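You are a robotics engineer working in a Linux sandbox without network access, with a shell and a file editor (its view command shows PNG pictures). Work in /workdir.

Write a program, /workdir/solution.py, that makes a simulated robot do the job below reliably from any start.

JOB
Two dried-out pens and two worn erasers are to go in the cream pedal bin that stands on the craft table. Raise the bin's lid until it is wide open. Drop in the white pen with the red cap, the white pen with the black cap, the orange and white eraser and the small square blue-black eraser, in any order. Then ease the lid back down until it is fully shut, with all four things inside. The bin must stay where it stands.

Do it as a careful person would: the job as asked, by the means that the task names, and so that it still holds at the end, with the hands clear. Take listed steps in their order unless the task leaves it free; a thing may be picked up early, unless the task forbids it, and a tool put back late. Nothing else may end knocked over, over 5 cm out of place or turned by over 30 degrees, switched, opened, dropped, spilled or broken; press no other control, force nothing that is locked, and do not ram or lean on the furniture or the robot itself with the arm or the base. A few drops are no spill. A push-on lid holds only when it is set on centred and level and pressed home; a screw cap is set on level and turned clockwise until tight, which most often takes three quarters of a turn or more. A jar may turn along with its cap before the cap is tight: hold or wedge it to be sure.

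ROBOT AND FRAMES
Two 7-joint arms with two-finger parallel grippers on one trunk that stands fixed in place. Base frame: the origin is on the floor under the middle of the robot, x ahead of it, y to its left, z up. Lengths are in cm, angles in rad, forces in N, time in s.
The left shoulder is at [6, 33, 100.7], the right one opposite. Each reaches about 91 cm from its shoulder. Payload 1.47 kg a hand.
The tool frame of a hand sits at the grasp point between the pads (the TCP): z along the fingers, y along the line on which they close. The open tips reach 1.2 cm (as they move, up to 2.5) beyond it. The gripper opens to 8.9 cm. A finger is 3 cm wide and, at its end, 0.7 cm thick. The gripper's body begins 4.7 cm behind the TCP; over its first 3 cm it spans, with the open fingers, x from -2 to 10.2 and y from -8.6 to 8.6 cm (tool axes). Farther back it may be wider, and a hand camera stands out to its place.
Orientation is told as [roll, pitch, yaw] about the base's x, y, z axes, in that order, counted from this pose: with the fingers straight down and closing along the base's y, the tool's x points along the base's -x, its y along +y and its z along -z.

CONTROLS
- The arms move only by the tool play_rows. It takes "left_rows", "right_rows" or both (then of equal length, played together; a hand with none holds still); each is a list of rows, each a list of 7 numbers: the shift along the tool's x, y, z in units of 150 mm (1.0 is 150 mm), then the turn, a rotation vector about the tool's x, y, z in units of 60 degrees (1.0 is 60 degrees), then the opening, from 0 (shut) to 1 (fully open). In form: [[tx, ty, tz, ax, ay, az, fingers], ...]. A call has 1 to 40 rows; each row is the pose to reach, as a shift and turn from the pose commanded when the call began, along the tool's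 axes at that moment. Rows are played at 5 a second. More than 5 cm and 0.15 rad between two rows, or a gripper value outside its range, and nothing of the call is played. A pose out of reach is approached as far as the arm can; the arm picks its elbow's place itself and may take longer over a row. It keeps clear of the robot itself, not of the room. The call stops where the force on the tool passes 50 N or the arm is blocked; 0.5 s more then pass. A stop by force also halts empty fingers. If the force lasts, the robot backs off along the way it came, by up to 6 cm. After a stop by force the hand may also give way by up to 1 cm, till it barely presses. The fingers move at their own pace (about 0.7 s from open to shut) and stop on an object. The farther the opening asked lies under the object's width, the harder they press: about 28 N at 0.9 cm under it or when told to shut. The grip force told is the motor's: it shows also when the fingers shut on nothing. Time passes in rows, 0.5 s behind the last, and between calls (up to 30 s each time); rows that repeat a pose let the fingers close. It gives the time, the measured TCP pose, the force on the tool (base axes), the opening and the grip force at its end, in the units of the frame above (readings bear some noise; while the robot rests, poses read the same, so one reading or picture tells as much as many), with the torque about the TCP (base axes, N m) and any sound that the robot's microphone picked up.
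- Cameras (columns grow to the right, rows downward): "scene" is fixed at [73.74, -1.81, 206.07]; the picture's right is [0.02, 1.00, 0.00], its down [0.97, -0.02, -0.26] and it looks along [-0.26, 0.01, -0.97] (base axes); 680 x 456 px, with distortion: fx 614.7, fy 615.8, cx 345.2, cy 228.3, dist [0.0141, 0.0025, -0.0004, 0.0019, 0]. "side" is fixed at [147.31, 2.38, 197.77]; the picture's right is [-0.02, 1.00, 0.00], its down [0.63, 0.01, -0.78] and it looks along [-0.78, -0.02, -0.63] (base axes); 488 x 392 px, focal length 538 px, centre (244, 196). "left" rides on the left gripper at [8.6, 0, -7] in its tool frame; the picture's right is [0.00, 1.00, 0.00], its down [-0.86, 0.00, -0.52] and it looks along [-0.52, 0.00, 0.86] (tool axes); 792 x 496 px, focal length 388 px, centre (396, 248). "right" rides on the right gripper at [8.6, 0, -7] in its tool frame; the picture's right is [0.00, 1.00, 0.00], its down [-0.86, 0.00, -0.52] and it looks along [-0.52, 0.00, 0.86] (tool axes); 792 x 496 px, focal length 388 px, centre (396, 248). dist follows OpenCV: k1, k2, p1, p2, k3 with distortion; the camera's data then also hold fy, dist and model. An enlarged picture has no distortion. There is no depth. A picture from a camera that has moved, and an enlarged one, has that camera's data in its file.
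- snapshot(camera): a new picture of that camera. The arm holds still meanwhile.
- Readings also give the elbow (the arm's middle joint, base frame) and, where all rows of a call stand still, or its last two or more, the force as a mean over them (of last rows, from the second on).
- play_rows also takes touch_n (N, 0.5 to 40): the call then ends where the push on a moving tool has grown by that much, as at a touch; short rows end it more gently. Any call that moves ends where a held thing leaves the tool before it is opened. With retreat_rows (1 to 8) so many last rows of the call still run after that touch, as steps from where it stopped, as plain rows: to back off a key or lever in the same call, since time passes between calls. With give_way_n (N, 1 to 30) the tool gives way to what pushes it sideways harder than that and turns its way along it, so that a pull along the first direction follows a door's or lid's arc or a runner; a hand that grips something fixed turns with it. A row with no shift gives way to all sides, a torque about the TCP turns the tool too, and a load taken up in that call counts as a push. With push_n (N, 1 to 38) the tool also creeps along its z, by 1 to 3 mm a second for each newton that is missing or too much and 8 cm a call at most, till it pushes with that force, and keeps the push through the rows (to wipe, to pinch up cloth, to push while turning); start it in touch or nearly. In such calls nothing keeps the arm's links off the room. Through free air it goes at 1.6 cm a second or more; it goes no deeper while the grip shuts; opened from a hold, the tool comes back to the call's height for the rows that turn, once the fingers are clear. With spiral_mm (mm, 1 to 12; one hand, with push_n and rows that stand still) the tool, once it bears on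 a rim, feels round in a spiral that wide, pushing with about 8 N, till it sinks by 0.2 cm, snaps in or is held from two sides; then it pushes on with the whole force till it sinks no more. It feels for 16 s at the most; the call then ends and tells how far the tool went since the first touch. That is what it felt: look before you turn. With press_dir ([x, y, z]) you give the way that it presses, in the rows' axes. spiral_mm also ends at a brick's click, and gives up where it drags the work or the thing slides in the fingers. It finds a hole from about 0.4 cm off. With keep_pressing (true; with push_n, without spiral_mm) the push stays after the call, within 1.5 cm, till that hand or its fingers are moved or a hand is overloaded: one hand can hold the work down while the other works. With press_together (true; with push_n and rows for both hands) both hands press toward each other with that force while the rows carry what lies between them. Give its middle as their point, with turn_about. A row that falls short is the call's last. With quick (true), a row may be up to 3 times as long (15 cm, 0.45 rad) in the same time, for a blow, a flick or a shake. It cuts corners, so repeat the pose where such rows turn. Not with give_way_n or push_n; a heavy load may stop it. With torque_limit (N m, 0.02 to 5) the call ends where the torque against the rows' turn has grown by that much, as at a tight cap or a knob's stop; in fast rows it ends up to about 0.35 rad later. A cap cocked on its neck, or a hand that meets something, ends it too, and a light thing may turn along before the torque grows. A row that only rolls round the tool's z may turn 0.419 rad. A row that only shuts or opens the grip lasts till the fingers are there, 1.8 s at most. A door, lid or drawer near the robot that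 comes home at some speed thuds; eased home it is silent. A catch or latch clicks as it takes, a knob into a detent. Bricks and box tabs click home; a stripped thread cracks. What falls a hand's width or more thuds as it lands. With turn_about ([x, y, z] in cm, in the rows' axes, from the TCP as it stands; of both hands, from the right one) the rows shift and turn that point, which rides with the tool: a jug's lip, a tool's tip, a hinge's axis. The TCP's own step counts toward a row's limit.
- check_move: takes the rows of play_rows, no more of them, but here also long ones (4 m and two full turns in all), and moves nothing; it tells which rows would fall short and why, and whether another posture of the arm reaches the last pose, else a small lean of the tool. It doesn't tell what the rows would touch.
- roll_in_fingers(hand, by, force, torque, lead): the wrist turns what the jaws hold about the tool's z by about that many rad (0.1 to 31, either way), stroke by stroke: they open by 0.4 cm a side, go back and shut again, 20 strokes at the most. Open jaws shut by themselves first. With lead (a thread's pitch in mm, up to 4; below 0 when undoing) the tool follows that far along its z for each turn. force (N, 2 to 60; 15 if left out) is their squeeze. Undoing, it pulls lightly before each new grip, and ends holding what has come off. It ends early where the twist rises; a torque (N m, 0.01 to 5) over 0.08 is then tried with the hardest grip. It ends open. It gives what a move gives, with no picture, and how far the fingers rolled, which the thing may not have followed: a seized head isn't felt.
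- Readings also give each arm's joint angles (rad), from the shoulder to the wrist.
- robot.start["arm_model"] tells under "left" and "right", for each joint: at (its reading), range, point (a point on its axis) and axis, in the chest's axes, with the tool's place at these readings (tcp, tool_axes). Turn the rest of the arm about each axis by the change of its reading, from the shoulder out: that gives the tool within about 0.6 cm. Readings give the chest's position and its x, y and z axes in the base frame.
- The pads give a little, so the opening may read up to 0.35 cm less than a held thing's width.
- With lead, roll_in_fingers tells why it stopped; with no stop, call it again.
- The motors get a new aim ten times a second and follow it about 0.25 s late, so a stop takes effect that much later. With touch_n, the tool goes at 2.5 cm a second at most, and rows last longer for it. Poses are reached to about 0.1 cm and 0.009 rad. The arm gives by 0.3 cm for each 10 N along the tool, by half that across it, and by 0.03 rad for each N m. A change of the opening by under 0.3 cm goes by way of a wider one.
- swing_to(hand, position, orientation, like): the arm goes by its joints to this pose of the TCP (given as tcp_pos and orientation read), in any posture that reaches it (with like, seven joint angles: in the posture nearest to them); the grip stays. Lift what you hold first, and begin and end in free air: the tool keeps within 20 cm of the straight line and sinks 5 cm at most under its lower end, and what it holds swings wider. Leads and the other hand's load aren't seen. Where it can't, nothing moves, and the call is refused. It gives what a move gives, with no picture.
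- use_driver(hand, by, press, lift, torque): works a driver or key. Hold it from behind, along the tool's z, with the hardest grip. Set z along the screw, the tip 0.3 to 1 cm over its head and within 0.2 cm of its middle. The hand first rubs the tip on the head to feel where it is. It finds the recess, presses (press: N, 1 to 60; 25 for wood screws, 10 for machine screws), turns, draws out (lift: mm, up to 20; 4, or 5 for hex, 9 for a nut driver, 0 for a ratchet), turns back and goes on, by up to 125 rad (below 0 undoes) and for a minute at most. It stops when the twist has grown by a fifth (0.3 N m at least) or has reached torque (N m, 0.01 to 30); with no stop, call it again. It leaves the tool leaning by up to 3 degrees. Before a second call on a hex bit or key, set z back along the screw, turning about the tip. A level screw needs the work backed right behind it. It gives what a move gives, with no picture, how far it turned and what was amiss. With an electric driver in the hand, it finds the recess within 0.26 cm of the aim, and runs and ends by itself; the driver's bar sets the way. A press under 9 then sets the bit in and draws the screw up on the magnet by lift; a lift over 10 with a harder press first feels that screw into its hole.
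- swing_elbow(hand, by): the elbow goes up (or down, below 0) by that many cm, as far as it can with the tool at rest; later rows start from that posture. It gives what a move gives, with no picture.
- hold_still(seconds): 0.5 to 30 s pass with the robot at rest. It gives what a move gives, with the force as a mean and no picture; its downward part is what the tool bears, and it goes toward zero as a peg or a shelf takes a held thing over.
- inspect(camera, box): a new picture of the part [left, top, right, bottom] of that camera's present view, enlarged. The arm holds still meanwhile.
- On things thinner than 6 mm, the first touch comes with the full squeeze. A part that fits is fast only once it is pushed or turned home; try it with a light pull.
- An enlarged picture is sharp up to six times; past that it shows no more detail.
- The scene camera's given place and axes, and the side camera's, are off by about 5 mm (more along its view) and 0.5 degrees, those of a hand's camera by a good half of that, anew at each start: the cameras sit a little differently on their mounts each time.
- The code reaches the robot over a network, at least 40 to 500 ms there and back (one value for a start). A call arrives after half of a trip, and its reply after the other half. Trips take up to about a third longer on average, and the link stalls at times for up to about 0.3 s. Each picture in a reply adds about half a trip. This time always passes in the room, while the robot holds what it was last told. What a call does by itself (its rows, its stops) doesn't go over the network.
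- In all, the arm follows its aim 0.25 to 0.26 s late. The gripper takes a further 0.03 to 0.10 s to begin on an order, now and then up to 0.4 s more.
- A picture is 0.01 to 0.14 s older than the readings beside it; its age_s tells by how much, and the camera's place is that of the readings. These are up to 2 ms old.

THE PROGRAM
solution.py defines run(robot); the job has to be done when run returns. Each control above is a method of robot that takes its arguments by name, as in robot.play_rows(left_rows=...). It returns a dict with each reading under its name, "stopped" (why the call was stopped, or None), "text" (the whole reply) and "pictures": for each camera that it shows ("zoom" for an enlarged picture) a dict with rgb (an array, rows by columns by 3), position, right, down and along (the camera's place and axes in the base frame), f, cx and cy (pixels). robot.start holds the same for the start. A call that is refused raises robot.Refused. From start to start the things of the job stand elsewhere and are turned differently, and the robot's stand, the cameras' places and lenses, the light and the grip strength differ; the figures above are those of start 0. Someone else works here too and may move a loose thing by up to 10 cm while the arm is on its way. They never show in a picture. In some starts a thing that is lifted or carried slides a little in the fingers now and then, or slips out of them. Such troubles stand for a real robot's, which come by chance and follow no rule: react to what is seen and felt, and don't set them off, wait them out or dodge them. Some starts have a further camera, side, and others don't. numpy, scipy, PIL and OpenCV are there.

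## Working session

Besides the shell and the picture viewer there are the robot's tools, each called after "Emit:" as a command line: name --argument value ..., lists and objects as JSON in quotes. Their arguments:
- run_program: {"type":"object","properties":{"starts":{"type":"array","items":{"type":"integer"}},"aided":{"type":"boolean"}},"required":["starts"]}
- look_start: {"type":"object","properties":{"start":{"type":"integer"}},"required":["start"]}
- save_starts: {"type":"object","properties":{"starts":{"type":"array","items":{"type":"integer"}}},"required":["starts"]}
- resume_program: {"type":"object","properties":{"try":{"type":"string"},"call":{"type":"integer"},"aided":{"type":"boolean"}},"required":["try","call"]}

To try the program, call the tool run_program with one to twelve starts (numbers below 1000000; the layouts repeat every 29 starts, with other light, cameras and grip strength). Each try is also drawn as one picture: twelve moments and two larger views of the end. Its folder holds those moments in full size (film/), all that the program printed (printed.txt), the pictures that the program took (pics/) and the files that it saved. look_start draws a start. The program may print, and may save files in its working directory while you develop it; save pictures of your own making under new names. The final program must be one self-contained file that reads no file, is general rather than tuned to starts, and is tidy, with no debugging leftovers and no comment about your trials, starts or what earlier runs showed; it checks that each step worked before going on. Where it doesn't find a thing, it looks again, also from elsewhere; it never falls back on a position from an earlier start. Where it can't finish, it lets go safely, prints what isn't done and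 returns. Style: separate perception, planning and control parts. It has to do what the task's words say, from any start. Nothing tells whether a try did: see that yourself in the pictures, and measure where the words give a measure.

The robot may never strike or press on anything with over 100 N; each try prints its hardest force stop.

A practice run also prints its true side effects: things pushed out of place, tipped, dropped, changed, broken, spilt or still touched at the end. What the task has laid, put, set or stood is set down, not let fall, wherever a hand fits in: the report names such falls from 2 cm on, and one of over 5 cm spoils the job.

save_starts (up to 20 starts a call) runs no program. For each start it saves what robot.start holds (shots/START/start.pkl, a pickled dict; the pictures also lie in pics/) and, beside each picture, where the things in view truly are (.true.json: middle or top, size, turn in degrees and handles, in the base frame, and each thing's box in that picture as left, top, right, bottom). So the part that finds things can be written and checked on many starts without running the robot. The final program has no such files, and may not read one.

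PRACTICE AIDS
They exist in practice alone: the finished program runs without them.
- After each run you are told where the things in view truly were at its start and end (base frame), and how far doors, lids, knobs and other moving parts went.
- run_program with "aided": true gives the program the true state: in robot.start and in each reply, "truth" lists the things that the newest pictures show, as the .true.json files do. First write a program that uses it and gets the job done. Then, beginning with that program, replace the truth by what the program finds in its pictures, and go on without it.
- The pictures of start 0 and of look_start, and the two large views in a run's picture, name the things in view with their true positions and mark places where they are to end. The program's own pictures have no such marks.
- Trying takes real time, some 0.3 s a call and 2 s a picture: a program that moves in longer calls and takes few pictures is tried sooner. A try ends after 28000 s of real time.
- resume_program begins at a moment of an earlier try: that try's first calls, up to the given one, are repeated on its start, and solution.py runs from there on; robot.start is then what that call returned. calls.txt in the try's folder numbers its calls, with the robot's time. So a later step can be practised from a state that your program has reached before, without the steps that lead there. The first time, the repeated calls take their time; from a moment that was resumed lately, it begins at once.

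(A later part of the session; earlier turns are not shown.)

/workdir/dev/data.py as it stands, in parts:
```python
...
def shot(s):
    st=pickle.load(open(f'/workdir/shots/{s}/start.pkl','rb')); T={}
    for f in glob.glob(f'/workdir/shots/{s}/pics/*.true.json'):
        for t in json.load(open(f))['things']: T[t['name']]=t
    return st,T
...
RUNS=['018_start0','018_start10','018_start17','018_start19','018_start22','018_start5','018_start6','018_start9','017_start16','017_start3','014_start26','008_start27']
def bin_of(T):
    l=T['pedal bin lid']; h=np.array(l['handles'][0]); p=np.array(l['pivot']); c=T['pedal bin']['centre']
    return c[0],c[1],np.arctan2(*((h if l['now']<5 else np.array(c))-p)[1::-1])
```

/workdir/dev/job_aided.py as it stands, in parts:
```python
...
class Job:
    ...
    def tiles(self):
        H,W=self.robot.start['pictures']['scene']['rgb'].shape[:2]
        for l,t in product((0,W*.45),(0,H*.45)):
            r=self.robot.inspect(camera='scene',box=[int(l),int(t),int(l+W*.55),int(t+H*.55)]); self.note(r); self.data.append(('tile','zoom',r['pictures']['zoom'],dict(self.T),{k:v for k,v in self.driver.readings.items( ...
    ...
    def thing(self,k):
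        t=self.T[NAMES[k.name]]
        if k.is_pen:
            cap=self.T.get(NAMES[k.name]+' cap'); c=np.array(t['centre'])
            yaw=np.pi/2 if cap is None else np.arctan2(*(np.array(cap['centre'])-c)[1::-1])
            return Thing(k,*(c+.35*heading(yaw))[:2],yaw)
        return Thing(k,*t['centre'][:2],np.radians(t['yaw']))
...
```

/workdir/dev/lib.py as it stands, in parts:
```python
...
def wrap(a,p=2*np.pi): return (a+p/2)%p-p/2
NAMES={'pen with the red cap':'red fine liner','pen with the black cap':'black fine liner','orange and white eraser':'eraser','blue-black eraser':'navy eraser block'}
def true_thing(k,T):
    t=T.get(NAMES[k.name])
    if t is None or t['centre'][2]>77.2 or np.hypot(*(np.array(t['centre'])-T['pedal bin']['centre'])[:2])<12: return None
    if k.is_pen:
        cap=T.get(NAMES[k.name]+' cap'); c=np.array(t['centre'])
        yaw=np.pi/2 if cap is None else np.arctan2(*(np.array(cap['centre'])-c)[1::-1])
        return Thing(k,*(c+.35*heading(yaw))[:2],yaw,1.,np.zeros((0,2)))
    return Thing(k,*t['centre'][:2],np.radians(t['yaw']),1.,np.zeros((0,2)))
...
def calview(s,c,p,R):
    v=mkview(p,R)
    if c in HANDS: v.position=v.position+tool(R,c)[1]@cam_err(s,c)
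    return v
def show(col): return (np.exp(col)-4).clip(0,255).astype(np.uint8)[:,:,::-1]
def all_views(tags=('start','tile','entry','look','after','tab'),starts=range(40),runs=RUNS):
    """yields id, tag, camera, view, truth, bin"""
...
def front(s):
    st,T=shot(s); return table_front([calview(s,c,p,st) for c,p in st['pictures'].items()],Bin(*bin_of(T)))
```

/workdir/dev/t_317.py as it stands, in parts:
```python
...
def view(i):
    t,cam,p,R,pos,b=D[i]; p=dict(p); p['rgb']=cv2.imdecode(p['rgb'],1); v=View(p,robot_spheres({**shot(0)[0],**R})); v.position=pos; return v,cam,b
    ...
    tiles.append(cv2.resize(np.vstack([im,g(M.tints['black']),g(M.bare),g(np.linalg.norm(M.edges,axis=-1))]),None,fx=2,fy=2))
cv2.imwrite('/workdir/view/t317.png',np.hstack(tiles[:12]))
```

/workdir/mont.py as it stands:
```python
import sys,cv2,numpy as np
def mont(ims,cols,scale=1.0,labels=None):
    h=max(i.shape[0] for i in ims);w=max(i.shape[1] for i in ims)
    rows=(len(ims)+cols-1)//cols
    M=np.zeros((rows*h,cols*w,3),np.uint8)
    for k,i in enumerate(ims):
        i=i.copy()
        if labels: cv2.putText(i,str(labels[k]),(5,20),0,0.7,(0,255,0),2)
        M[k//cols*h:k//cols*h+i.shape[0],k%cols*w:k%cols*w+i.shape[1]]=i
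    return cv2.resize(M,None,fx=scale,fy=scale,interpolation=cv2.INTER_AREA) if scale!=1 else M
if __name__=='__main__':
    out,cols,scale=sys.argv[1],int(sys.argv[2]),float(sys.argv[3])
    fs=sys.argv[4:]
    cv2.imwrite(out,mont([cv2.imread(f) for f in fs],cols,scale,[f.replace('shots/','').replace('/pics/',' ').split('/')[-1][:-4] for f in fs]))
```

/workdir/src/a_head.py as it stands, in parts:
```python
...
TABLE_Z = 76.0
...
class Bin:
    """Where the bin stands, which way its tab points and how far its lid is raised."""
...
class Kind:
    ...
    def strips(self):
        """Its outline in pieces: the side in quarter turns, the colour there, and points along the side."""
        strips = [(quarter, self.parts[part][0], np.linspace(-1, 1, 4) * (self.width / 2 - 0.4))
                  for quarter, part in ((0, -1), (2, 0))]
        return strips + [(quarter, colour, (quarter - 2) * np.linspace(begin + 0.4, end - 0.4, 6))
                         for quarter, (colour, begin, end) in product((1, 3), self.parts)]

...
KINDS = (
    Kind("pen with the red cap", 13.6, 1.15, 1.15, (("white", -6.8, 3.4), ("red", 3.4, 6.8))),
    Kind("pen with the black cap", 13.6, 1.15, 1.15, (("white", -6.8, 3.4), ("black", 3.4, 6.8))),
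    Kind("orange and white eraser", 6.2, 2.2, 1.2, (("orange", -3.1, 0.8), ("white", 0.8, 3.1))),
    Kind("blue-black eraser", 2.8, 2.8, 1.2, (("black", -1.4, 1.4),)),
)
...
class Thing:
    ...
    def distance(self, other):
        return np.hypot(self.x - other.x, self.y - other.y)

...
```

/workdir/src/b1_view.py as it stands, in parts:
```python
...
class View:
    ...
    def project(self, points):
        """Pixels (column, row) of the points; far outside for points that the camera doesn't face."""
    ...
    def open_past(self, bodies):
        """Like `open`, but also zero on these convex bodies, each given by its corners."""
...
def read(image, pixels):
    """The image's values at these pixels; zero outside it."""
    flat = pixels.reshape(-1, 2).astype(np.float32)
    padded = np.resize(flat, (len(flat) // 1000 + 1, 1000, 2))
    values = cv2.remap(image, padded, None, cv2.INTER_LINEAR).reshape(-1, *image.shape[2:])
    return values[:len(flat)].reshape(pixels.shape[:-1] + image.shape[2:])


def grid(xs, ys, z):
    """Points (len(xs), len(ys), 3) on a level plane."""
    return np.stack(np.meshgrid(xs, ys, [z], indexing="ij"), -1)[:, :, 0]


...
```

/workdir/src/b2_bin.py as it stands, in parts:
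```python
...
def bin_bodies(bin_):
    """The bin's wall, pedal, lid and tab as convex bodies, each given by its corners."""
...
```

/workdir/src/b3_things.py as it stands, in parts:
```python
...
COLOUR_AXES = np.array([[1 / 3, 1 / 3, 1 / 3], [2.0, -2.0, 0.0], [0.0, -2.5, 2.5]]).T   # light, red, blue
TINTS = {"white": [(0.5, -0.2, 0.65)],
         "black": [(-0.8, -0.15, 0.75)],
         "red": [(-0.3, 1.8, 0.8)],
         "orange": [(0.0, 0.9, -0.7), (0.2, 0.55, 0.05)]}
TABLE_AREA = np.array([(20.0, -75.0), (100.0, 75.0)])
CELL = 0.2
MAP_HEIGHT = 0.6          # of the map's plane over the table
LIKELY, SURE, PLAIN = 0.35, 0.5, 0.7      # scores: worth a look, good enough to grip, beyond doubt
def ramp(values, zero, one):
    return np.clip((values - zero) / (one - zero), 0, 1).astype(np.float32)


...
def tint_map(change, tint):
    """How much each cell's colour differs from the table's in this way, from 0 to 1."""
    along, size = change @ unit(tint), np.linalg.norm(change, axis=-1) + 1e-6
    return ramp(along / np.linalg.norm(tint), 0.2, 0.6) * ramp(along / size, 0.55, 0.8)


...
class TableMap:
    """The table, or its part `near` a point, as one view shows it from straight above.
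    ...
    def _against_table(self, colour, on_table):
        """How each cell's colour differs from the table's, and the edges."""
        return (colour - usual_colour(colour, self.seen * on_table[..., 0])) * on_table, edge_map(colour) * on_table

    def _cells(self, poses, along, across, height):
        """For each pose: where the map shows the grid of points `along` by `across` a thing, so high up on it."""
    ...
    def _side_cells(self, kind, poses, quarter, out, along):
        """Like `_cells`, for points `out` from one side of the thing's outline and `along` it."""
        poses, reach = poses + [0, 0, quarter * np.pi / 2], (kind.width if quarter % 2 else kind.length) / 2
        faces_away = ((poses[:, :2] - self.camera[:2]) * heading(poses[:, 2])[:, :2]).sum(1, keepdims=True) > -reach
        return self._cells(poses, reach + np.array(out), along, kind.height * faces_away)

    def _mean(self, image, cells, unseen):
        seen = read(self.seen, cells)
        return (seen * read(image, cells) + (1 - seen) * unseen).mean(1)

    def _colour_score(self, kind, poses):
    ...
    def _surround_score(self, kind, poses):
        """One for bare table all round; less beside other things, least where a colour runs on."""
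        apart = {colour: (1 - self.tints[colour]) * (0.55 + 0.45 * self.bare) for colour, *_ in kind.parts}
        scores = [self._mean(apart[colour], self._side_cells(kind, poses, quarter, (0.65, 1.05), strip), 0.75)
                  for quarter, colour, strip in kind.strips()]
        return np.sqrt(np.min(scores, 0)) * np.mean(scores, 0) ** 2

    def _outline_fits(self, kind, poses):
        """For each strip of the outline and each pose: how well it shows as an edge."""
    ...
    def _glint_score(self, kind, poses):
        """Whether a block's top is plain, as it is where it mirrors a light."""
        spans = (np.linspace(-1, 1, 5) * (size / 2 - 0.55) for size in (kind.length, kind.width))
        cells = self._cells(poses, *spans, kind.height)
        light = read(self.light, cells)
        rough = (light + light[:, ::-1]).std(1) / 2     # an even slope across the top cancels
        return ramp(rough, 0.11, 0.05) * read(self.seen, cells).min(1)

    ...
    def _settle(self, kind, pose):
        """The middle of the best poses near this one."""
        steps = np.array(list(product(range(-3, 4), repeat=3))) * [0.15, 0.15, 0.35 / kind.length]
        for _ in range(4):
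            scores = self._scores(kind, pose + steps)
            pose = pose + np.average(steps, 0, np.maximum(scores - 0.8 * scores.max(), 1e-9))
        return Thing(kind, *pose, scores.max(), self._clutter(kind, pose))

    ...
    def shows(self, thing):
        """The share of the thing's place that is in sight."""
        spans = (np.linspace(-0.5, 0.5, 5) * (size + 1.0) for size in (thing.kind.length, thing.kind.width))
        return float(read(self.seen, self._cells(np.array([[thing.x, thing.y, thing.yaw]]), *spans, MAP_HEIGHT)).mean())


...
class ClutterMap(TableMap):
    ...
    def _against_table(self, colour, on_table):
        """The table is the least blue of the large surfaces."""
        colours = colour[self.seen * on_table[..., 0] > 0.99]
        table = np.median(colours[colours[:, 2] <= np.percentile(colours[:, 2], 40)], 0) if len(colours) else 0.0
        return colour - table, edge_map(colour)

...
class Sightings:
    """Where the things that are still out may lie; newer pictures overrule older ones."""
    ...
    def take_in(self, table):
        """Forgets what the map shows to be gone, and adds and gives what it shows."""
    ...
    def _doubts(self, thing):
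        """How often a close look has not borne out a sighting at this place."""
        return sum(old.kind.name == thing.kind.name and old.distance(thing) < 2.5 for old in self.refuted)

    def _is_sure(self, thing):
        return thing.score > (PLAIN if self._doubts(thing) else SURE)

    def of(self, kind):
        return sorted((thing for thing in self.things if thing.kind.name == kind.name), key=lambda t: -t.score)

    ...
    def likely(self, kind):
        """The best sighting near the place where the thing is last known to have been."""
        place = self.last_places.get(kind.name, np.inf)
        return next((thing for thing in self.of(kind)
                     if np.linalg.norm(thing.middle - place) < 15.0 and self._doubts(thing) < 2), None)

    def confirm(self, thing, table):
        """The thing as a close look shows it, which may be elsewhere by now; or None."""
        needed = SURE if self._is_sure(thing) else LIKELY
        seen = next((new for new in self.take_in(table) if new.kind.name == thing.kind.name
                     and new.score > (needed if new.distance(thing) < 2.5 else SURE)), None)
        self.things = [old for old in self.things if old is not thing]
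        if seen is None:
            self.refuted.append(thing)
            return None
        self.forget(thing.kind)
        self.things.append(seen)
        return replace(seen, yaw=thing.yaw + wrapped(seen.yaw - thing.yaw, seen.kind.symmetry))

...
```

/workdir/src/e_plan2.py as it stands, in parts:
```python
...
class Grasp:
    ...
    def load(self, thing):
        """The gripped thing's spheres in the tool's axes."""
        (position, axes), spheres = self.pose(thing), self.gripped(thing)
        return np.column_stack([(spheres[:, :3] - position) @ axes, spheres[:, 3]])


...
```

Emit:
save_starts --starts '[1015,1016,1017,1018,1019,1020,1021,1022,1023,1024,1025,1026,1027,1028,1029,1030,1031,1032,1033,1034]'

```text
shots/1015: start.pkl, pics/000_scene.true.json, pics/000_right.true.json, pics/000_left.true.json, pics/000_side.true.json
shots/1016: start.pkl, pics/000_scene.true.json, pics/000_right.true.json, pics/000_left.true.json, pics/000_side.true.json
shots/1017: start.pkl, pics/000_scene.true.json, pics/000_right.true.json, pics/000_left.true.json, pics/000_side.true.json
shots/1018: start.pkl, pics/000_scene.true.json, pics/000_right.true.json, pics/000_left.true.json, pics/000_side.true.json
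shots/1019: start.pkl, pics/000_scene.true.json, pics/000_right.true.json, pics/000_left.true.json, pics/000_side.true.json
shots/1020: start.pkl, pics/000_scene.true.json, pics/000_right.true.json, pics/000_left.true.json, pics/000_side.true.json
shots/1021: start.pkl, pics/000_scene.true.json, pics/000_right.true.json, pics/000_left.true.json, pics/000_side.true.json
shots/1022: start.pkl, pics/000_scene.true.json, pics/000_right.true.json, pics/000_left.true.json, pics/000_side.true.json
shots/1023: start.pkl, pics/000_scene.true.json, pics/000_right.true.json, pics/000_left.true.json, pics/000_side.true.json
shots/1024: start.pkl, pics/000_scene.true.json, pics/000_right.true.json, pics/000_left.true.json, pics/000_side.true.json
shots/1025: start.pkl, pics/000_scene.true.json, pics/000_right.true.json, pics/000_left.true.json, pics/000_side.true.json
shots/1026: start.pkl, pics/000_scene.true.json, pics/000_right.true.json, pics/000_left.true.json, pics/000_side.true.json
shots/1027: start.pkl, pics/000_scene.true.json, pics/000_right.true.json, pics/000_left.true.json, pics/000_side.true.json
shots/1028: start.pkl, pics/000_scene.true.json, pics/000_right.true.json, pics/000_left.true.json, pics/000_side.true.json
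shots/1029: start.pkl, pics/000_scene.true.json, pics/000_right.true.json, pics/000_left.true.json, pics/000_side.true.json
shots/1030: start.pkl, pics/000_scene.true.json, pics/000_right.true.json, pics/000_left.true.json, pics/000_side.true.json
shots/1031: start.pkl, pics/000_scene.true.json, pics/000_right.true.json, pics/000_left.true.json, pics/000_side.true.json
shots/1032: start.pkl, pics/000_scene.true.json, pics/000_right.true.json, pics/000_left.true.json, pics/000_side.true.json
shots/1033: start.pkl, pics/000_scene.true.json, pics/000_right.true.json, pics/000_left.true.json, pics/000_side.true.json
shots/1034: start.pkl, pics/000_scene.true.json, pics/000_right.true.json, pics/000_left.true.json, pics/000_side.true.json
```

Emit:
save_starts --starts '[1035,1036,1037,1038,1039,1040,1041,1042,1043,1044,1045,1046,1047,1048,1049,1050,1051,1052,1053,1054]'

```text
shots/1035: start.pkl, pics/000_scene.true.json, pics/000_right.true.json, pics/000_left.true.json, pics/000_side.true.json
shots/1036: start.pkl, pics/000_scene.true.json, pics/000_right.true.json, pics/000_left.true.json, pics/000_side.true.json
shots/1037: start.pkl, pics/000_scene.true.json, pics/000_right.true.json, pics/000_left.true.json, pics/000_side.true.json
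shots/1038: start.pkl, pics/000_scene.true.json, pics/000_right.true.json, pics/000_left.true.json, pics/000_side.true.json
shots/1039: start.pkl, pics/000_scene.true.json, pics/000_right.true.json, pics/000_left.true.json, pics/000_side.true.json
shots/1040: start.pkl, pics/000_scene.true.json, pics/000_right.true.json, pics/000_left.true.json, pics/000_side.true.json
shots/1041: start.pkl, pics/000_scene.true.json, pics/000_right.true.json, pics/000_left.true.json, pics/000_side.true.json
shots/1042: start.pkl, pics/000_scene.true.json, pics/000_right.true.json, pics/000_left.true.json, pics/000_side.true.json
shots/1043: start.pkl, pics/000_scene.true.json, pics/000_right.true.json, pics/000_left.true.json, pics/000_side.true.json
shots/1044: start.pkl, pics/000_scene.true.json, pics/000_right.true.json, pics/000_left.true.json, pics/000_side.true.json
shots/1045: start.pkl, pics/000_scene.true.json, pics/000_right.true.json, pics/000_left.true.json, pics/000_side.true.json
shots/1046: start.pkl, pics/000_scene.true.json, pics/000_right.true.json, pics/000_left.true.json, pics/000_side.true.json
shots/1047: start.pkl, pics/000_scene.true.json, pics/000_right.true.json, pics/000_left.true.json, pics/000_side.true.json
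shots/1048: start.pkl, pics/000_scene.true.json, pics/000_right.true.json, pics/000_left.true.json, pics/000_side.true.json
shots/1049: start.pkl, pics/000_scene.true.json, pics/000_right.true.json, pics/000_left.true.json, pics/000_side.true.json
shots/1050: start.pkl, pics/000_scene.true.json, pics/000_right.true.json, pics/000_left.true.json, pics/000_side.true.json
shots/1051: start.pkl, pics/000_scene.true.json, pics/000_right.true.json, pics/000_left.true.json, pics/000_side.true.json
shots/1052: start.pkl, pics/000_scene.true.json, pics/000_right.true.json, pics/000_left.true.json, pics/000_side.true.json
shots/1053: start.pkl, pics/000_scene.true.json, pics/000_right.true.json, pics/000_left.true.json, pics/000_side.true.json
shots/1054: start.pkl, pics/000_scene.true.json, pics/000_right.true.json, pics/000_left.true.json, pics/000_side.true.json
```

Emit:
save_starts --starts '[1055,1056,1057,1058,1059,1060,1061,1062,1063,1064,1065,1066,1067,1068,1069,1070,1071,1072,317,303]'

```text
shots/1055: start.pkl, pics/000_scene.true.json, pics/000_right.true.json, pics/000_left.true.json, pics/000_side.true.json
shots/1056: start.pkl, pics/000_scene.true.json, pics/000_right.true.json, pics/000_left.true.json, pics/000_side.true.json
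shots/1057: start.pkl, pics/000_scene.true.json, pics/000_right.true.json, pics/000_left.true.json, pics/000_side.true.json
shots/1058: start.pkl, pics/000_scene.true.json, pics/000_right.true.json, pics/000_left.true.json, pics/000_side.true.json
shots/1059: start.pkl, pics/000_scene.true.json, pics/000_right.true.json, pics/000_left.true.json, pics/000_side.true.json
shots/1060: start.pkl, pics/000_scene.true.json, pics/000_right.true.json, pics/000_left.true.json, pics/000_side.true.json
shots/1061: start.pkl, pics/000_scene.true.json, pics/000_right.true.json, pics/000_left.true.json, pics/000_side.true.json
shots/1062: start.pkl, pics/000_scene.true.json, pics/000_right.true.json, pics/000_left.true.json, pics/000_side.true.json
shots/1063: start.pkl, pics/000_scene.true.json, pics/000_right.true.json, pics/000_left.true.json, pics/000_side.true.json
shots/1064: start.pkl, pics/000_scene.true.json, pics/000_right.true.json, pics/000_left.true.json, pics/000_side.true.json
shots/1065: start.pkl, pics/000_scene.true.json, pics/000_right.true.json, pics/000_left.true.json, pics/000_side.true.json
shots/1066: start.pkl, pics/000_scene.true.json, pics/000_right.true.json, pics/000_left.true.json, pics/000_side.true.json
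shots/1067: start.pkl, pics/000_scene.true.json, pics/000_right.true.json, pics/000_left.true.json, pics/000_side.true.json
shots/1068: start.pkl, pics/000_scene.true.json, pics/000_right.true.json, pics/000_left.true.json, pics/000_side.true.json
shots/1069: start.pkl, pics/000_scene.true.json, pics/000_right.true.json, pics/000_left.true.json, pics/000_side.true.json
shots/1070: start.pkl, pics/000_scene.true.json, pics/000_right.true.json, pics/000_left.true.json, pics/000_side.true.json
shots/1071: start.pkl, pics/000_scene.true.json, pics/000_right.true.json, pics/000_left.true.json, pics/000_side.true.json
shots/1072: start.pkl, pics/000_scene.true.json, pics/000_right.true.json, pics/000_left.true.json, pics/000_side.true.json
shots/317: start.pkl, pics/000_scene.true.json, pics/000_right.true.json, pics/000_left.true.json, pics/000_side.true.json
shots/303: start.pkl, pics/000_scene.true.json, pics/000_right.true.json, pics/000_left.true.json, pics/000_side.true.json
```

```bash
cd /workdir; ls shots | wc -l; cat > dev/t_sur.py <<'E'
"""t_sur.py VARIANT PART : finds things in all labelled views; saves true and false scores"""
from lib import *
import pickle
variant,part=sys.argv[1],int(sys.argv[2])
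if variant!='src':
    exec(open(f'/workdir/dev/var_{variant}.py').read())
starts=[*range(40),*range(1015,1073),317,303]
out=[]
for n,(sid,tag,cam,v,T,B) in enumerate(all_views(starts=starts[part::2],runs=RUNS[part::2])):
    s=int(sid[1:]) if tag=='start' else int(sid.split('start')[1])
    M=TableMap(v,B,front(s)); S=Sightings(); found=S.take_in(M)
    for k in KINDS:
        t=true_thing(k,T); mine=[f for f in found if f.kind is k]
        good=[f for f in mine if t and f.distance(t)<2.5]
        sh=M.shows(t) if t else 0
        out.append(dict(id=sid,tag=tag,cam=cam,n=n,kind=k.name,shows=sh,true=max([f.score for f in good],default=0),
            err=good[0].distance(t) if good else None, yerr=abs(wrap(good[0].yaw-t.yaw,k.symmetry)) if good else None,
            false=[(round(f.x,1),round(f.y,1),round(float(f.score),2)) for f in mine if f not in good],t=t and (t.x,t.y)))
pickle.dump(out,open(f'/workdir/dev/sur_{variant}_{part}.pkl','wb'))
E
cat > dev/var_a.py <<'E'
def _s(self, kind, poses):
    apart = {colour: (1 - self.tints[colour] * (1 - self.bare)) * (0.55 + 0.45 * self.bare) for colour, *_ in kind.parts}
    scores = [self._mean(apart[colour], self._side_cells(kind, poses, quarter, (0.65, 1.05), strip), 0.75)
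              for quarter, colour, strip in kind.strips()]
    return np.sqrt(np.min(scores, 0)) * np.mean(scores, 0) ** 2
TableMap._surround_score=_s
E
cat > dev/t_surs.py <<'E'
import pickle,sys,numpy as np
for var in sys.argv[1:]:
    D=sum((pickle.load(open(f'/workdir/dev/sur_{var}_{p}.pkl','rb')) for p in (0,1)),[]); print(var,len(D)//4,'views')
    for k in dict.fromkeys(d['kind'] for d in D):
        for grp,f in (('fixed',lambda d:d['cam'] in('scene','side')),('hand0',lambda d:d['cam'] in('left','right') and d['tag']=='start'),('close',lambda d:d['cam'] in('left','right') and d['tag']!='start')):
            E=[d for d in D if d['kind']==k and f(d)]; t=np.array([d['true'] for d in E if d['shows']>.9]); F=np.array([x[2] for d in E for x in d['false']])
            e=[d['err'] for d in E if d['err'] is not None and d['true']>.5]
            print('  %-24s %-5s n%3d  <.35 %2d <.5 %2d <.7 %3d | false >.35 %2d >.5 %2d >.7 %d | err %.2f'%(k,grp,len(t),(t<.35).sum(),(t<.5).sum(),(t<.7).sum(),len(F),(F>.5).sum(),(F>.7).sum(),np.mean(e)))
E
cd dev; export OMP_NUM_THREADS=1; (time (python t_sur.py src 0 & python t_sur.py src 1; wait)) 2>&1 | tail -4; python t_surs.py src
```

```text
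100

real	3m17.653s
user	6m12.164s
sys	0m14.578s
src 590 views
  pen with the red cap     fixed n170  <.35  3 <.5  6 <.7  10 | false >.35  0 >.5  0 >.7 0 | err 0.84
  pen with the red cap     hand0 n110  <.35  0 <.5  0 <.7   0 | false >.35  0 >.5  0 >.7 0 | err 0.25
  pen with the red cap     close n 35  <.35  0 <.5  0 <.7   1 | false >.35  0 >.5  0 >.7 0 | err 0.26
  pen with the black cap   fixed n159  <.35  1 <.5  1 <.7   4 | false >.35 11 >.5  1 >.7 0 | err 0.81
  pen with the black cap   hand0 n102  <.35  0 <.5  0 <.7   0 | false >.35 24 >.5  0 >.7 0 | err 0.29
  pen with the black cap   close n 28  <.35  0 <.5  0 <.7   0 | false >.35 10 >.5  0 >.7 0 | err 0.25
  orange and white eraser  fixed n181  <.35  0 <.5  2 <.7   8 | false >.35  6 >.5  0 >.7 0 | err 0.84
  orange and white eraser  hand0 n118  <.35  0 <.5  0 <.7   1 | false >.35  1 >.5  0 >.7 0 | err 0.37
  orange and white eraser  close n 41  <.35  1 <.5  1 <.7   1 | false >.35  1 >.5  0 >.7 0 | err 0.32
  blue-black eraser        fixed n204  <.35  1 <.5  9 <.7  58 | false >.35 18 >.5  0 >.7 0 | err 0.78
  blue-black eraser        hand0 n121  <.35  1 <.5  3 <.7  27 | false >.35  1 >.5  0 >.7 0 | err 0.26
  blue-black eraser        close n 48  <.35  0 <.5  0 <.7   3 | false >.35  4 >.5  0 >.7 0 | err 0.20
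```

```bash
cd /workdir/dev; export OMP_NUM_THREADS=1; (python t_sur.py a 0 & python t_sur.py a 1; wait) 2>&1 | tail -4; python t_surs.py a
cat > t_low.py <<'E'
import pickle,sys
var=sys.argv[1]
D=sum((pickle.load(open(f'/workdir/dev/sur_{var}_{p}.pkl','rb')) for p in (0,1)),[])
for d in D:
    if d['shows']>.9 and d['true']<.55: print('LOW',d['id'],d['tag'],d['cam'],d['kind'][-12:],'%.2f'%d['true'],'(%.0f,%.0f)'%d['t'])
for d in D:
    for f in d['false']:
        if f[2]>.46: print('FALSE',d['id'],d['tag'],d['cam'],d['kind'][-12:],*f)
E
python t_low.py a
```

```text
a 590 views
  pen with the red cap     fixed n170  <.35  3 <.5  6 <.7  10 | false >.35  0 >.5  0 >.7 0 | err 0.84
  pen with the red cap     hand0 n110  <.35  0 <.5  0 <.7   0 | false >.35  0 >.5  0 >.7 0 | err 0.25
  pen with the red cap     close n 35  <.35  0 <.5  0 <.7   1 | false >.35  0 >.5  0 >.7 0 | err 0.26
  pen with the black cap   fixed n159  <.35  0 <.5  1 <.7   3 | false >.35 47 >.5  1 >.7 0 | err 0.81
  pen with the black cap   hand0 n102  <.35  0 <.5  0 <.7   0 | false >.35 53 >.5  0 >.7 0 | err 0.29
  pen with the black cap   close n 28  <.35  0 <.5  0 <.7   0 | false >.35 14 >.5  0 >.7 0 | err 0.25
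  orange and white eraser  fixed n181  <.35  0 <.5  2 <.7   7 | false >.35  9 >.5  1 >.7 0 | err 0.84
  orange and white eraser  hand0 n118  <.35  0 <.5  0 <.7   1 | false >.35  7 >.5  0 >.7 0 | err 0.36
  orange and white eraser  close n 41  <.35  1 <.5  1 <.7   1 | false >.35  1 >.5  0 >.7 0 | err 0.32
  blue-black eraser        fixed n204  <.35  1 <.5  7 <.7  55 | false >.35 20 >.5  0 >.7 0 | err 0.78
  blue-black eraser        hand0 n121  <.35  0 <.5  2 <.7  26 | false >.35  1 >.5  0 >.7 0 | err 0.26
  blue-black eraser        close n 48  <.35  0 <.5  0 <.7   4 | false >.35  4 >.5  0 >.7 0 | err 0.20
LOW s4 start side black eraser 0.38 (43,-20)
LOW s12 start side he black cap 0.36 (37,-29)
LOW s20 start side white eraser 0.39 (42,20)
LOW s30 start side  the red cap 0.00 (41,12)
LOW s1019 start side black eraser 0.36 (43,-20)
LOW s1041 start side  the red cap 0.00 (46,27)
LOW s1045 start scene black eraser 0.00 (37,-28)
LOW s1045 start side  the red cap 0.39 (41,12)
LOW s317 start right black eraser 0.48 (37,-7)
LOW 017_start16 entry right white eraser 0.00 (47,9)
LOW s1 start side  the red cap 0.00 (41,12)
LOW s1 start side black eraser 0.44 (37,-28)
LOW s5 start right black eraser 0.48 (56,-34)
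LOW s15 start side  the red cap 0.49 (41,32)
LOW s23 start scene black eraser 0.49 (37,-37)
LOW s29 start left black eraser 0.50 (56,-28)
LOW s31 start scene black eraser 0.55 (55,-33)
LOW s1020 start scene black eraser 0.54 (56,-34)
LOW s1022 start scene black eraser 0.52 (54,-36)
LOW s1040 start scene black eraser 0.55 (68,-36)
LOW s1044 start scene black eraser 0.51 (56,-28)
LOW s1058 start side  the red cap 0.42 (41,32)
LOW s1060 start side black eraser 0.39 (45,-14)
LOW s1062 start scene black eraser 0.44 (42,-42)
LOW s1064 start scene white eraser 0.37 (42,20)
FALSE s10 start side white eraser 86.2 -42.1 0.59
FALSE s1045 start scene he black cap 49.3 -23.2 0.47
FALSE 014_start26 tab left black eraser 82.4 48.0 0.47
FALSE 018_start9 look right he black cap 57.7 -54.2 0.47
FALSE 018_start9 look right black eraser 65.4 -51.8 0.48
FALSE 008_start27 after side he black cap 93.2 -30.8 0.56
FALSE 008_start27 after side he black cap 95.9 -31.0 0.47
FALSE 008_start27 after side white eraser 97.0 -37.3 0.47
```

```bash
cd /workdir/dev; export OMP_NUM_THREADS=1; cat > t_sh.py <<'E'
from lib import *
_at=TableMap._against_table
def at(self,c,o):
    r=_at(self,c,o); self.change=r[0]; return r
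TableMap._against_table=at
k=KINDS[3]; tiles=[]
cases=[(317,'right'),(317,'scene'),(1045,'scene'),(1062,'scene'),(5,'right'),(29,'left'),(23,'scene'),(1044,'scene'),(1022,'scene'),(1020,'scene'),(1040,'scene'),(1060,'side')]
for s,c in cases:
    st,T=shot(s); v=calview(s,c,st['pictures'][c],st); t=true_thing(k,T); M=TableMap(v,Bin(*bin_of(T)),front(s),t.middle)
    f=M._settle(k,np.array([t.x,t.y,t.yaw])); P=np.array([[f.x,f.y,f.yaw]])
    top=read(M.change,M._cells(P,[-.6,0,.6],[-.6,0,.6],1.2)).mean(1)[0]
    sides=[read(M.change,M._side_cells(k,P,q,(0.65,1.05),strip)).mean(1)[0].round(2) for q,_,strip in k.strips()]
    print(s,c,'s%.2f col %.2f gl %.2f sur %.2f'%(f.score,M._colour_score(k,P)[0],M._glint_score(k,P)[0],M._surround_score(k,P)[0]),M._outline_fits(k,P)[:,0].round(2),'top',top.round(2),'darkest side',min(sides,key=lambda a:a[0]))
    sl=slice(140-35,140+35)
    pts=grid(*(np.arange(c-7,c+7,CELL) for c in (t.x,t.y)),TABLE_Z+MAP_HEIGHT)
    im=show(read(v.colour,v.project(pts)))[:70,:70]
    g=lambda a:np.repeat((a[sl,sl]*255).clip(0,255).astype(np.uint8)[...,None],3,2)
    tiles.append(cv2.resize(np.vstack([im,g(M.tints['black']),g(M.bare),g(M.seen*.3+.7*np.linalg.norm(M.edges,axis=-1))]),None,fx=2,fy=2))
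cv2.imwrite('/workdir/view/t317.png',np.hstack(tiles[:12]))
E
python t_sh.py
```

```text
317 right s0.29 col 1.00 gl 1.00 sur 0.42 [0.85 0.81 0.92 0.6 ] top [-0.88 -0.32  1.24] darkest side [-0.77 -0.02  0.01]
317 scene s0.53 col 1.00 gl 1.00 sur 0.76 [0.96 0.91 0.86 0.68] top [-1.01 -0.24  1.38] darkest side [-0.5   0.   -0.01]
1045 scene s0.00 col 0.03 gl 0.24 sur 0.82 [0.   0.02 0.   0.03] top [-0.19  0.03 -0.01] darkest side [-0.27  0.01  0.01]
1062 scene s0.46 col 0.59 gl 0.92 sur 0.85 [0.81 0.7  0.78 0.87] top [-0.18 -0.21  0.69] darkest side [-0.05 -0.01  0.01]
5 right s0.48 col 0.09 gl 1.00 sur 1.00 [0.71 0.96 0.94 0.54] top [-0.19  0.15 -0.05] darkest side [-0.08 -0.01  0.01]
29 left s0.49 col 0.90 gl 1.00 sur 0.76 [0.82 0.6  0.9  0.95] top [-0.39 -0.2   0.91] darkest side [-4.05 -0.25  0.85]
23 scene s0.49 col 0.05 gl 1.00 sur 1.00 [0.6  0.87 0.72 0.86] top [ 0.17 -0.12  0.59] darkest side [-0.13  0.01  0.04]
1044 scene s0.52 col 0.01 gl 0.98 sur 1.00 [0.66 0.86 0.86 0.92] top [ 0.58 -0.22  0.71] darkest side [-0.14 -0.03  0.04]
1022 scene s0.51 col 0.01 gl 1.00 sur 0.99 [0.82 0.78 0.77 0.69] top [ 0.33 -0.21  0.7 ] darkest side [-0.2   0.    0.03]
1020 scene s0.53 col 0.01 gl 0.93 sur 1.00 [0.86 0.72 0.91 0.83] top [ 0.79 -0.21  0.62] darkest side [-0.15 -0.    0.08]
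1040 scene s0.55 col 0.10 gl 1.00 sur 1.00 [0.77 0.68 0.87 0.91] top [ 0.24 -0.28  0.78] darkest side [-0.15 -0.    0.06]
1060 side s0.37 col 0.94 gl 0.82 sur 0.76 [0.62 0.86 0.36 0.94] top [-0.8  -0.15  0.76] darkest side [-0.08 -0.01  0.01]
```

View /workdir/view/t317.png

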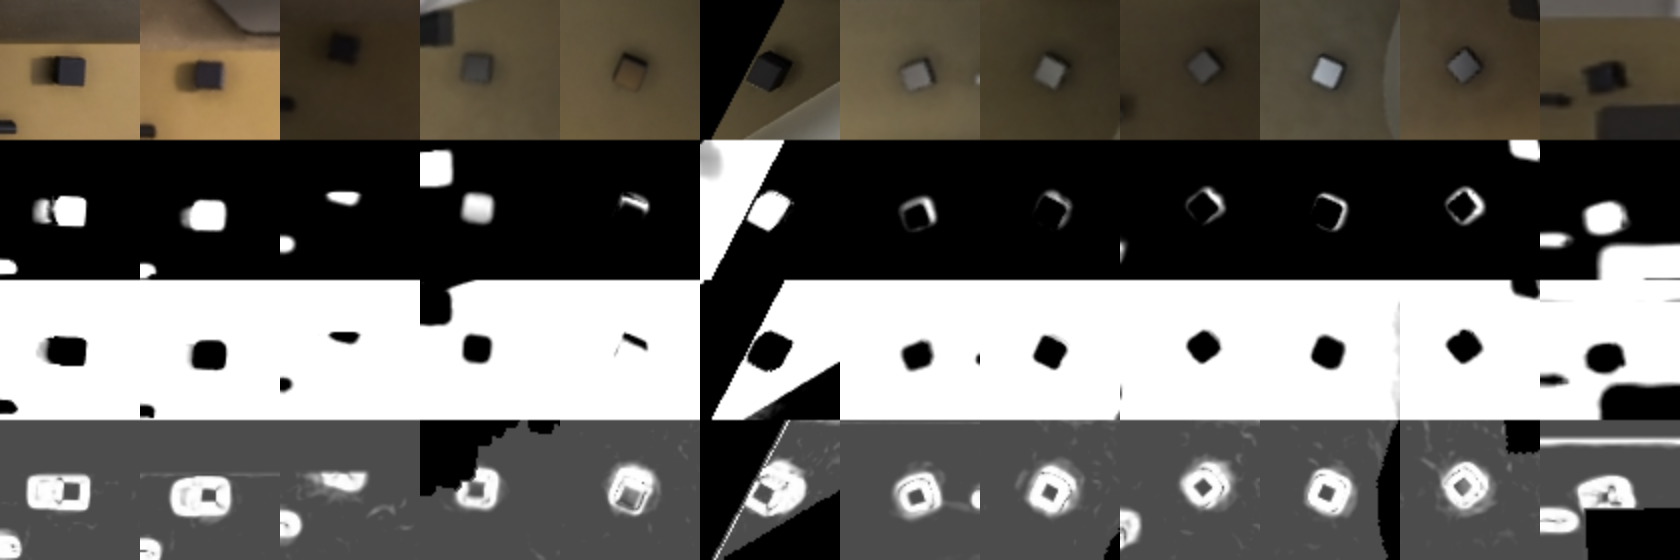

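```bash
cd /workdir/dev; export OMP_NUM_THREADS=1; cat > var_b.py <<'E'
_init=TableMap.__init__
def _i(self, view, bin_, front, near=None):
    area = TABLE_AREA if near is None else near[:2] + np.array([[-28.0], [28.0]])
    self.camera, self.corner, self.front = view.position, area[0], front
    points = grid(*(np.arange(low, high, CELL) for low, high in area.T), TABLE_Z + MAP_HEIGHT)
    pixels, self.places = view.project(points), points[..., :2]
    self.seen = (read(view.open_past(bin_bodies(bin_)), pixels) > 0.99).astype(np.float32)
    colour = (read(cv2.GaussianBlur(view.colour, (0, 0), 0.6), pixels) @ COLOUR_AXES).astype(np.float32)
    change, edges = self._against_table(colour, ramp(points[..., :1], front + 0.5, front + 1.0))
    self.light = cv2.GaussianBlur(change[..., 0], (0, 0), 0.6)
    shadow = (change[..., 0] < 0) * ramp(np.linalg.norm(change[..., 1:], axis=-1), 0.22, 0.1)
    change = change * (1 - shadow[..., None])
    self.bare = ramp(np.linalg.norm(change * [0.4, 1, 1], axis=-1), 0.5, 0.25)
    self.tints = {name: np.max([tint_map(change, tint) for tint in tints], 0) for name, tints in TINTS.items()}
    self.edges = edges * cv2.erode(self.seen, np.ones((3, 3)))[..., None]
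TableMap.__init__=_i
E
(python t_sur.py b 0 & python t_sur.py b 1; wait) 2>&1 | tail -4; python t_surs.py b; python t_low.py b
python - <<'E'
from lib import *
for l in range(29):
    ss=[s for s in [*range(40),*range(1015,1073),317,303] if s%29==l]
    T=shot(l)[1]
    print(l,[float(front(s)) for s in ss],'minx %.1f'%min(T[n]['centre'][0] for n in NAMES.values() if n in T),end=' | ')
E
```

```text
b 590 views
  pen with the red cap     fixed n170  <.35  3 <.5  6 <.7  10 | false >.35  0 >.5  0 >.7 0 | err 0.84
  pen with the red cap     hand0 n110  <.35  0 <.5  0 <.7   0 | false >.35  0 >.5  0 >.7 0 | err 0.25
  pen with the red cap     close n 35  <.35  0 <.5  0 <.7   1 | false >.35  0 >.5  0 >.7 0 | err 0.26
  pen with the black cap   fixed n159  <.35  2 <.5  2 <.7   6 | false >.35 16 >.5  1 >.7 0 | err 0.82
  pen with the black cap   hand0 n102  <.35  0 <.5  0 <.7   0 | false >.35 34 >.5  0 >.7 0 | err 0.29
  pen with the black cap   close n 28  <.35  0 <.5  0 <.7   0 | false >.35 14 >.5  0 >.7 0 | err 0.26
  orange and white eraser  fixed n181  <.35  0 <.5  2 <.7   8 | false >.35  6 >.5  0 >.7 0 | err 0.85
  orange and white eraser  hand0 n118  <.35  0 <.5  0 <.7   1 | false >.35  1 >.5  0 >.7 0 | err 0.38
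  orange and white eraser  close n 41  <.35  1 <.5  1 <.7   1 | false >.35  1 >.5  0 >.7 0 | err 0.32
  blue-black eraser        fixed n204  <.35  1 <.5  7 <.7  55 | false >.35 19 >.5  0 >.7 0 | err 0.78
  blue-black eraser        hand0 n121  <.35  0 <.5  2 <.7  26 | false >.35  1 >.5  0 >.7 0 | err 0.26
  blue-black eraser        close n 48  <.35  0 <.5  0 <.7   4 | false >.35  4 >.5  0 >.7 0 | err 0.20
LOW s4 start scene black eraser 0.55 (43,-20)
LOW s4 start side black eraser 0.39 (43,-20)
LOW s12 start side he black cap 0.00 (37,-29)
LOW s20 start side white eraser 0.39 (42,20)
LOW s30 start side  the red cap 0.00 (41,12)
LOW s1019 start side black eraser 0.36 (43,-20)
LOW s1041 start side  the red cap 0.00 (46,27)
LOW s1045 start scene black eraser 0.00 (37,-28)
LOW s1045 start side  the red cap 0.39 (41,12)
LOW 018_start6 entry right black eraser 0.55 (43,-29)
LOW 017_start16 entry right white eraser 0.00 (47,9)
LOW s1 start side  the red cap 0.00 (41,12)
LOW s1 start side black eraser 0.44 (37,-28)
LOW s5 start right black eraser 0.48 (56,-34)
LOW s7 start side he black cap 0.00 (37,-24)
LOW s7 start side black eraser 0.52 (54,-36)
LOW s15 start side  the red cap 0.49 (41,32)
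LOW s23 start scene black eraser 0.49 (37,-37)
LOW s29 start left black eraser 0.49 (56,-28)
LOW s31 start scene black eraser 0.55 (55,-33)
LOW s1020 start scene black eraser 0.54 (56,-34)
LOW s1022 start scene black eraser 0.52 (54,-36)
LOW s1040 start scene black eraser 0.55 (68,-36)
LOW s1044 start scene black eraser 0.51 (56,-28)
LOW s1058 start side  the red cap 0.41 (41,32)
LOW s1060 start side black eraser 0.38 (45,-14)
LOW s1062 start scene black eraser 0.43 (42,-42)
LOW s1064 start scene white eraser 0.37 (42,20)
FALSE s10 start side white eraser 86.3 -42.1 0.5
FALSE 018_start6 look left he black cap 66.9 44.4 0.47
FALSE 018_start9 tile zoom black eraser 76.3 30.5 0.48
FALSE 018_start9 look right he black cap 57.6 -53.9 0.48
FALSE 018_start9 look right black eraser 65.4 -51.8 0.47
FALSE 018_start9 look right he black cap 56.3 -51.7 0.48
FALSE 008_start27 after side he black cap 93.2 -30.8 0.56
0 [39.25, 39.0, 39.25, 39.0] minx 46.0 | 1 [34.0, 34.0, 34.0, 34.0] minx 36.6 | 2 [39.0, 39.0, 39.0, 39.25] minx 46.0 | 3 [28.75, 28.75, 29.25, 29.25] minx 36.0 | 4 [24.0, 23.75, 24.0, 24.0] minx 31.0 | 5 [29.25, 29.0, 29.0, 28.75] minx 36.0 | 6 [29.0, 29.25, 28.5, 29.0] minx 32.0 | 7 [28.75, 29.0, 29.25, 29.0] minx 36.0 | 8 [34.0, 34.25, 34.0, 34.0] minx 41.0 | 9 [23.75, 24.0, 24.0, 24.0] minx 31.0 | 10 [24.0, 24.0, 24.0, 24.0] minx 28.5 | 11 [29.0, 29.0, 29.0] minx 36.0 | 12 [29.25, 28.75, 29.0] minx 36.0 | 13 [24.0, 23.75, 23.75, 24.0] minx 31.0 | 14 [34.0, 34.0, 33.75] minx 40.4 | 15 [34.25, 34.0, 33.75] minx 40.7 | 16 [39.0, 39.0, 39.0] minx 45.0 | 17 [34.0, 34.0, 34.0] minx 41.0 | 18 [29.0, 29.25, 28.75] minx 36.0 | 19 [48.75, 49.0, 47.75] minx 56.0 | 20 [38.75, 39.0, 39.0] minx 41.5 | 21 [29.0, 28.25, 29.0] minx 36.0 | 22 [28.75, 28.75, 28.75] minx 36.0 | 23 [29.25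, 29.0, 28.5] minx 36.0 | 24 [28.75, 29.25, 28.5] minx 36.0 | 25 [39.25, 39.0, 39.0] minx 46.0 | 26 [39.0, 39.0, 39.0] minx 44.2 | 27 [33.75, 34.25, 34.0, 34.25] minx 36.6 | 28 [43.75, 43.75, 44.0] minx 51.0 | 
```

```bash
cd /workdir; python - <<'E'
p='src/b3_things.py'; s=open(p).read()
s=s.replace("""        self.bare = ramp(np.linalg.norm(change * [0.4, 1, 1], axis=-1), 0.5, 0.25)
""","""        self.bare = ramp(np.linalg.norm(change * [0.4, 1, 1], axis=-1), 0.5, 0.25)
        self.shadow = (change[..., 0] < 0) * ramp(np.linalg.norm(change[..., 1:], axis=-1), 0.22, 0.1)
""")
s=s.replace('''        """One for bare table all round; less beside other things, least where a colour runs on."""
        apart = {colour: (1 - self.tints[colour]) * (0.55 + 0.45 * self.bare) for colour, *_ in kind.parts}
''','''        """One for bare or shaded table all round; less beside other things, least where a colour runs on."""
        apart = {colour: np.maximum(self.shadow, (1 - self.tints[colour]) * (0.55 + 0.45 * self.bare))
                 for colour, *_ in kind.parts}
''')
s=s.replace('''        """The best sighting near the place where the thing is last known to have been."""
        place = self.last_places.get(kind.name, np.inf)
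        return next((thing for thing in self.of(kind)
                     if np.linalg.norm(thing.middle - place) < 15.0 and self._doubts(thing) < 2), None)
''','''        """The best sighting near the place where the thing is last known to have been, though once in doubt."""
        place = self.last_places.get(kind.name, np.inf)
        return next((thing for thing in self.of(kind) + self.refuted if thing.kind.name == kind.name
                     and np.linalg.norm(thing.middle - place) < 15.0 and self._doubts(thing) < 2), None)
''')
s=s.replace("needed = SURE if self._is_sure(thing) else LIKELY","needed = SURE if thing.score > SURE and not self._doubts(thing) else LIKELY")
open(p,'w').write(s)
E
diff -r src dev/old/src_v9; cd dev; export OMP_NUM_THREADS=1; (python t_sur.py src 0 & python t_sur.py src 1; wait) 2>&1 | tail -4; python t_surs.py src; python t_low.py src | grep -v side; python t_317.py | cut -c1-90
```

```text
diff -r src/b3_things.py dev/old/src_v9/b3_things.py
77d76
<         self.shadow = (change[..., 0] < 0) * ramp(np.linalg.norm(change[..., 1:], axis=-1), 0.22, 0.1)
114,116c113,114
<         """One for bare or shaded table all round; less beside other things, least where a colour runs on."""
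<         apart = {colour: np.maximum(self.shadow, (1 - self.tints[colour]) * (0.55 + 0.45 * self.bare))
<                  for colour, *_ in kind.parts}
---
>         """One for bare table all round; less beside other things, least where a colour runs on."""
>         apart = {colour: (1 - self.tints[colour]) * (0.55 + 0.45 * self.bare) for colour, *_ in kind.parts}
284c282
<         """The best sighting near the place where the thing is last known to have been, though once in doubt."""
---
>         """The best sighting near the place where the thing is last known to have been."""
286,287c284,285
<         return next((thing for thing in self.of(kind) + self.refuted if thing.kind.name == kind.name
<                      and np.linalg.norm(thing.middle - place) < 15.0 and self._doubts(thing) < 2), None)
---
>         return next((thing for thing in self.of(kind)
>                      if np.linalg.norm(thing.middle - place) < 15.0 and self._doubts(thing) < 2), None)
291c289
<         needed = SURE if thing.score > SURE and not self._doubts(thing) else LIKELY
---
>         needed = SURE if self._is_sure(thing) else LIKELY
src 590 views
  pen with the red cap     fixed n170  <.35  3 <.5  6 <.7  10 | false >.35  0 >.5  0 >.7 0 | err 0.84
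  pen with the red cap     hand0 n110  <.35  0 <.5  0 <.7   0 | false >.35  0 >.5  0 >.7 0 | err 0.25
  pen with the red cap     close n 35  <.35  0 <.5  0 <.7   1 | false >.35  0 >.5  0 >.7 0 | err 0.26
  pen with the black cap   fixed n159  <.35  0 <.5  1 <.7   3 | false >.35 15 >.5  1 >.7 0 | err 0.81
  pen with the black cap   hand0 n102  <.35  0 <.5  0 <.7   0 | false >.35 32 >.5  0 >.7 0 | err 0.29
  pen with the black cap   close n 28  <.35  0 <.5  0 <.7   0 | false >.35 16 >.5  0 >.7 0 | err 0.26
  orange and white eraser  fixed n181  <.35  0 <.5  2 <.7   8 | false >.35  6 >.5  0 >.7 0 | err 0.85
  orange and white eraser  hand0 n118  <.35  0 <.5  0 <.7   1 | false >.35  1 >.5  0 >.7 0 | err 0.38
  orange and white eraser  close n 41  <.35  1 <.5  1 <.7   1 | false >.35  1 >.5  0 >.7 0 | err 0.32
  blue-black eraser        fixed n204  <.35  1 <.5  8 <.7  55 | false >.35 19 >.5  0 >.7 0 | err 0.78
  blue-black eraser        hand0 n121  <.35  0 <.5  1 <.7  26 | false >.35  1 >.5  0 >.7 0 | err 0.26
  blue-black eraser        close n 48  <.35  0 <.5  0 <.7   3 | false >.35  4 >.5  1 >.7 0 | err 0.20
LOW s4 start scene black eraser 0.48 (43,-20)
LOW s1045 start scene black eraser 0.00 (37,-28)
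LOW 018_start6 entry right black eraser 0.52 (43,-29)
LOW 017_start16 entry right white eraser 0.00 (47,9)
LOW s5 start right black eraser 0.48 (56,-34)
LOW s23 start scene black eraser 0.49 (37,-37)
LOW s29 start left black eraser 0.50 (56,-28)
LOW s31 start scene black eraser 0.55 (55,-33)
LOW s1020 start scene black eraser 0.54 (56,-34)
LOW s1022 start scene black eraser 0.52 (54,-36)
LOW s1040 start scene black eraser 0.54 (68,-36)
LOW s1044 start scene black eraser 0.51 (56,-28)
LOW s1062 start scene black eraser 0.43 (42,-42)
LOW s1064 start scene white eraser 0.37 (42,20)
FALSE 014_start26 tab left black eraser 82.4 48.0 0.51
FALSE 018_start9 tile zoom black eraser 76.4 30.4 0.48
FALSE 018_start9 look right he black cap 57.6 -53.9 0.47
front 34.25 (np.float64(58.7142072580038), np.float64(2.7395271636774328), np.float64(4.65
0 side t0 [ -4. -61. 221.] (36.9 -7.8 -7) s0.63 col 0.74 glint 1.00 sur 0.99 [0.87 0.89 0.
1 scene t0 [ 51.   7. 211.] (37.1 -7.3 -4) s0.71 col 1.00 glint 1.00 sur 1.00 [0.95 0.94 0
2 left t0 [ 24.  33. 130.] (36.7 -7.4 -3) s0.88 col 1.00 glint 1.00 sur 1.00 [0.98 0.94 0.
3 right t0 [ 24. -33. 130.] (36.7 -7.1 -4) s0.59 col 1.00 glint 1.00 sur 0.85 [0.87 0.79 0
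4 right t13 [ 49. -12. 144.] (36.2 -7.4 -6) s0.22 col 0.67 glint 0.00 sur 0.70 [0.96 0.4  
37 scene t509 [ 51.   7. 211.] (37.1 -7.3 -3) s0.70 col 1.00 glint 1.00 sur 1.00 [0.95 0.9
38 right t527 [ 28.  -6. 103.] (36.6 -7.3 -4) s0.81 col 1.00 glint 1.00 sur 0.98 [0.98 0.9
39 side t533 [ -4. -61. 221.] (36.9 -7.7 -6) s0.63 col 0.81 glint 1.00 sur 0.98 [0.85 0.87
40 scene t533 [ 51.   7. 211.] (37.1 -7.3 -4) s0.69 col 1.00 glint 1.00 sur 1.00 [0.95 0.9
41 right t541 [ 31. -11. 112.] (36.6 -7.3 -3) s0.79 col 1.00 glint 1.00 sur 0.95 [0.97 0.8
42 right t543 [ 33.  -9. 110.] (36.6 -7.3 -3) s0.80 col 1.00 glint 1.00 sur 0.98 [0.97 0.8
43 right t546 [ 28.   2. 113.] (36.6 -7.5 -4) s0.82 col 1.00 glint 1.00 sur 1.00 [0.99 0.8
44 right t555 [ 43. -27. 114.] (36.6 -7.0 -1) s0.44 col 0.99 glint 1.00 sur 0.65 [0.94 0.6
46 right t599 [ 72. -21. 108.] (36.3 -7.4 10) s0.13 col 0.49 glint 0.00 sur 0.69 [0.81 0.2
47 right t609 [ 39. -60. 112.] (36.7 -6.9 -4) s0.43 col 0.45 glint 1.00 sur 0.76 [0.89 0.6
52 scene t693 [ 51.   7. 211.] (37.1 -7.3 -4) s0.70 col 1.00 glint 1.00 sur 1.00 [0.95 0.9
53 side t693 [ -4. -61. 221.] (36.9 -7.7 -7) s0.62 col 0.78 glint 1.00 sur 0.96 [0.86 0.88
54 scene t693 [ 51.   7. 211.] (37.1 -7.3 -5) s0.68 col 1.00 glint 1.00 sur 1.00 [0.94 0.9
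```

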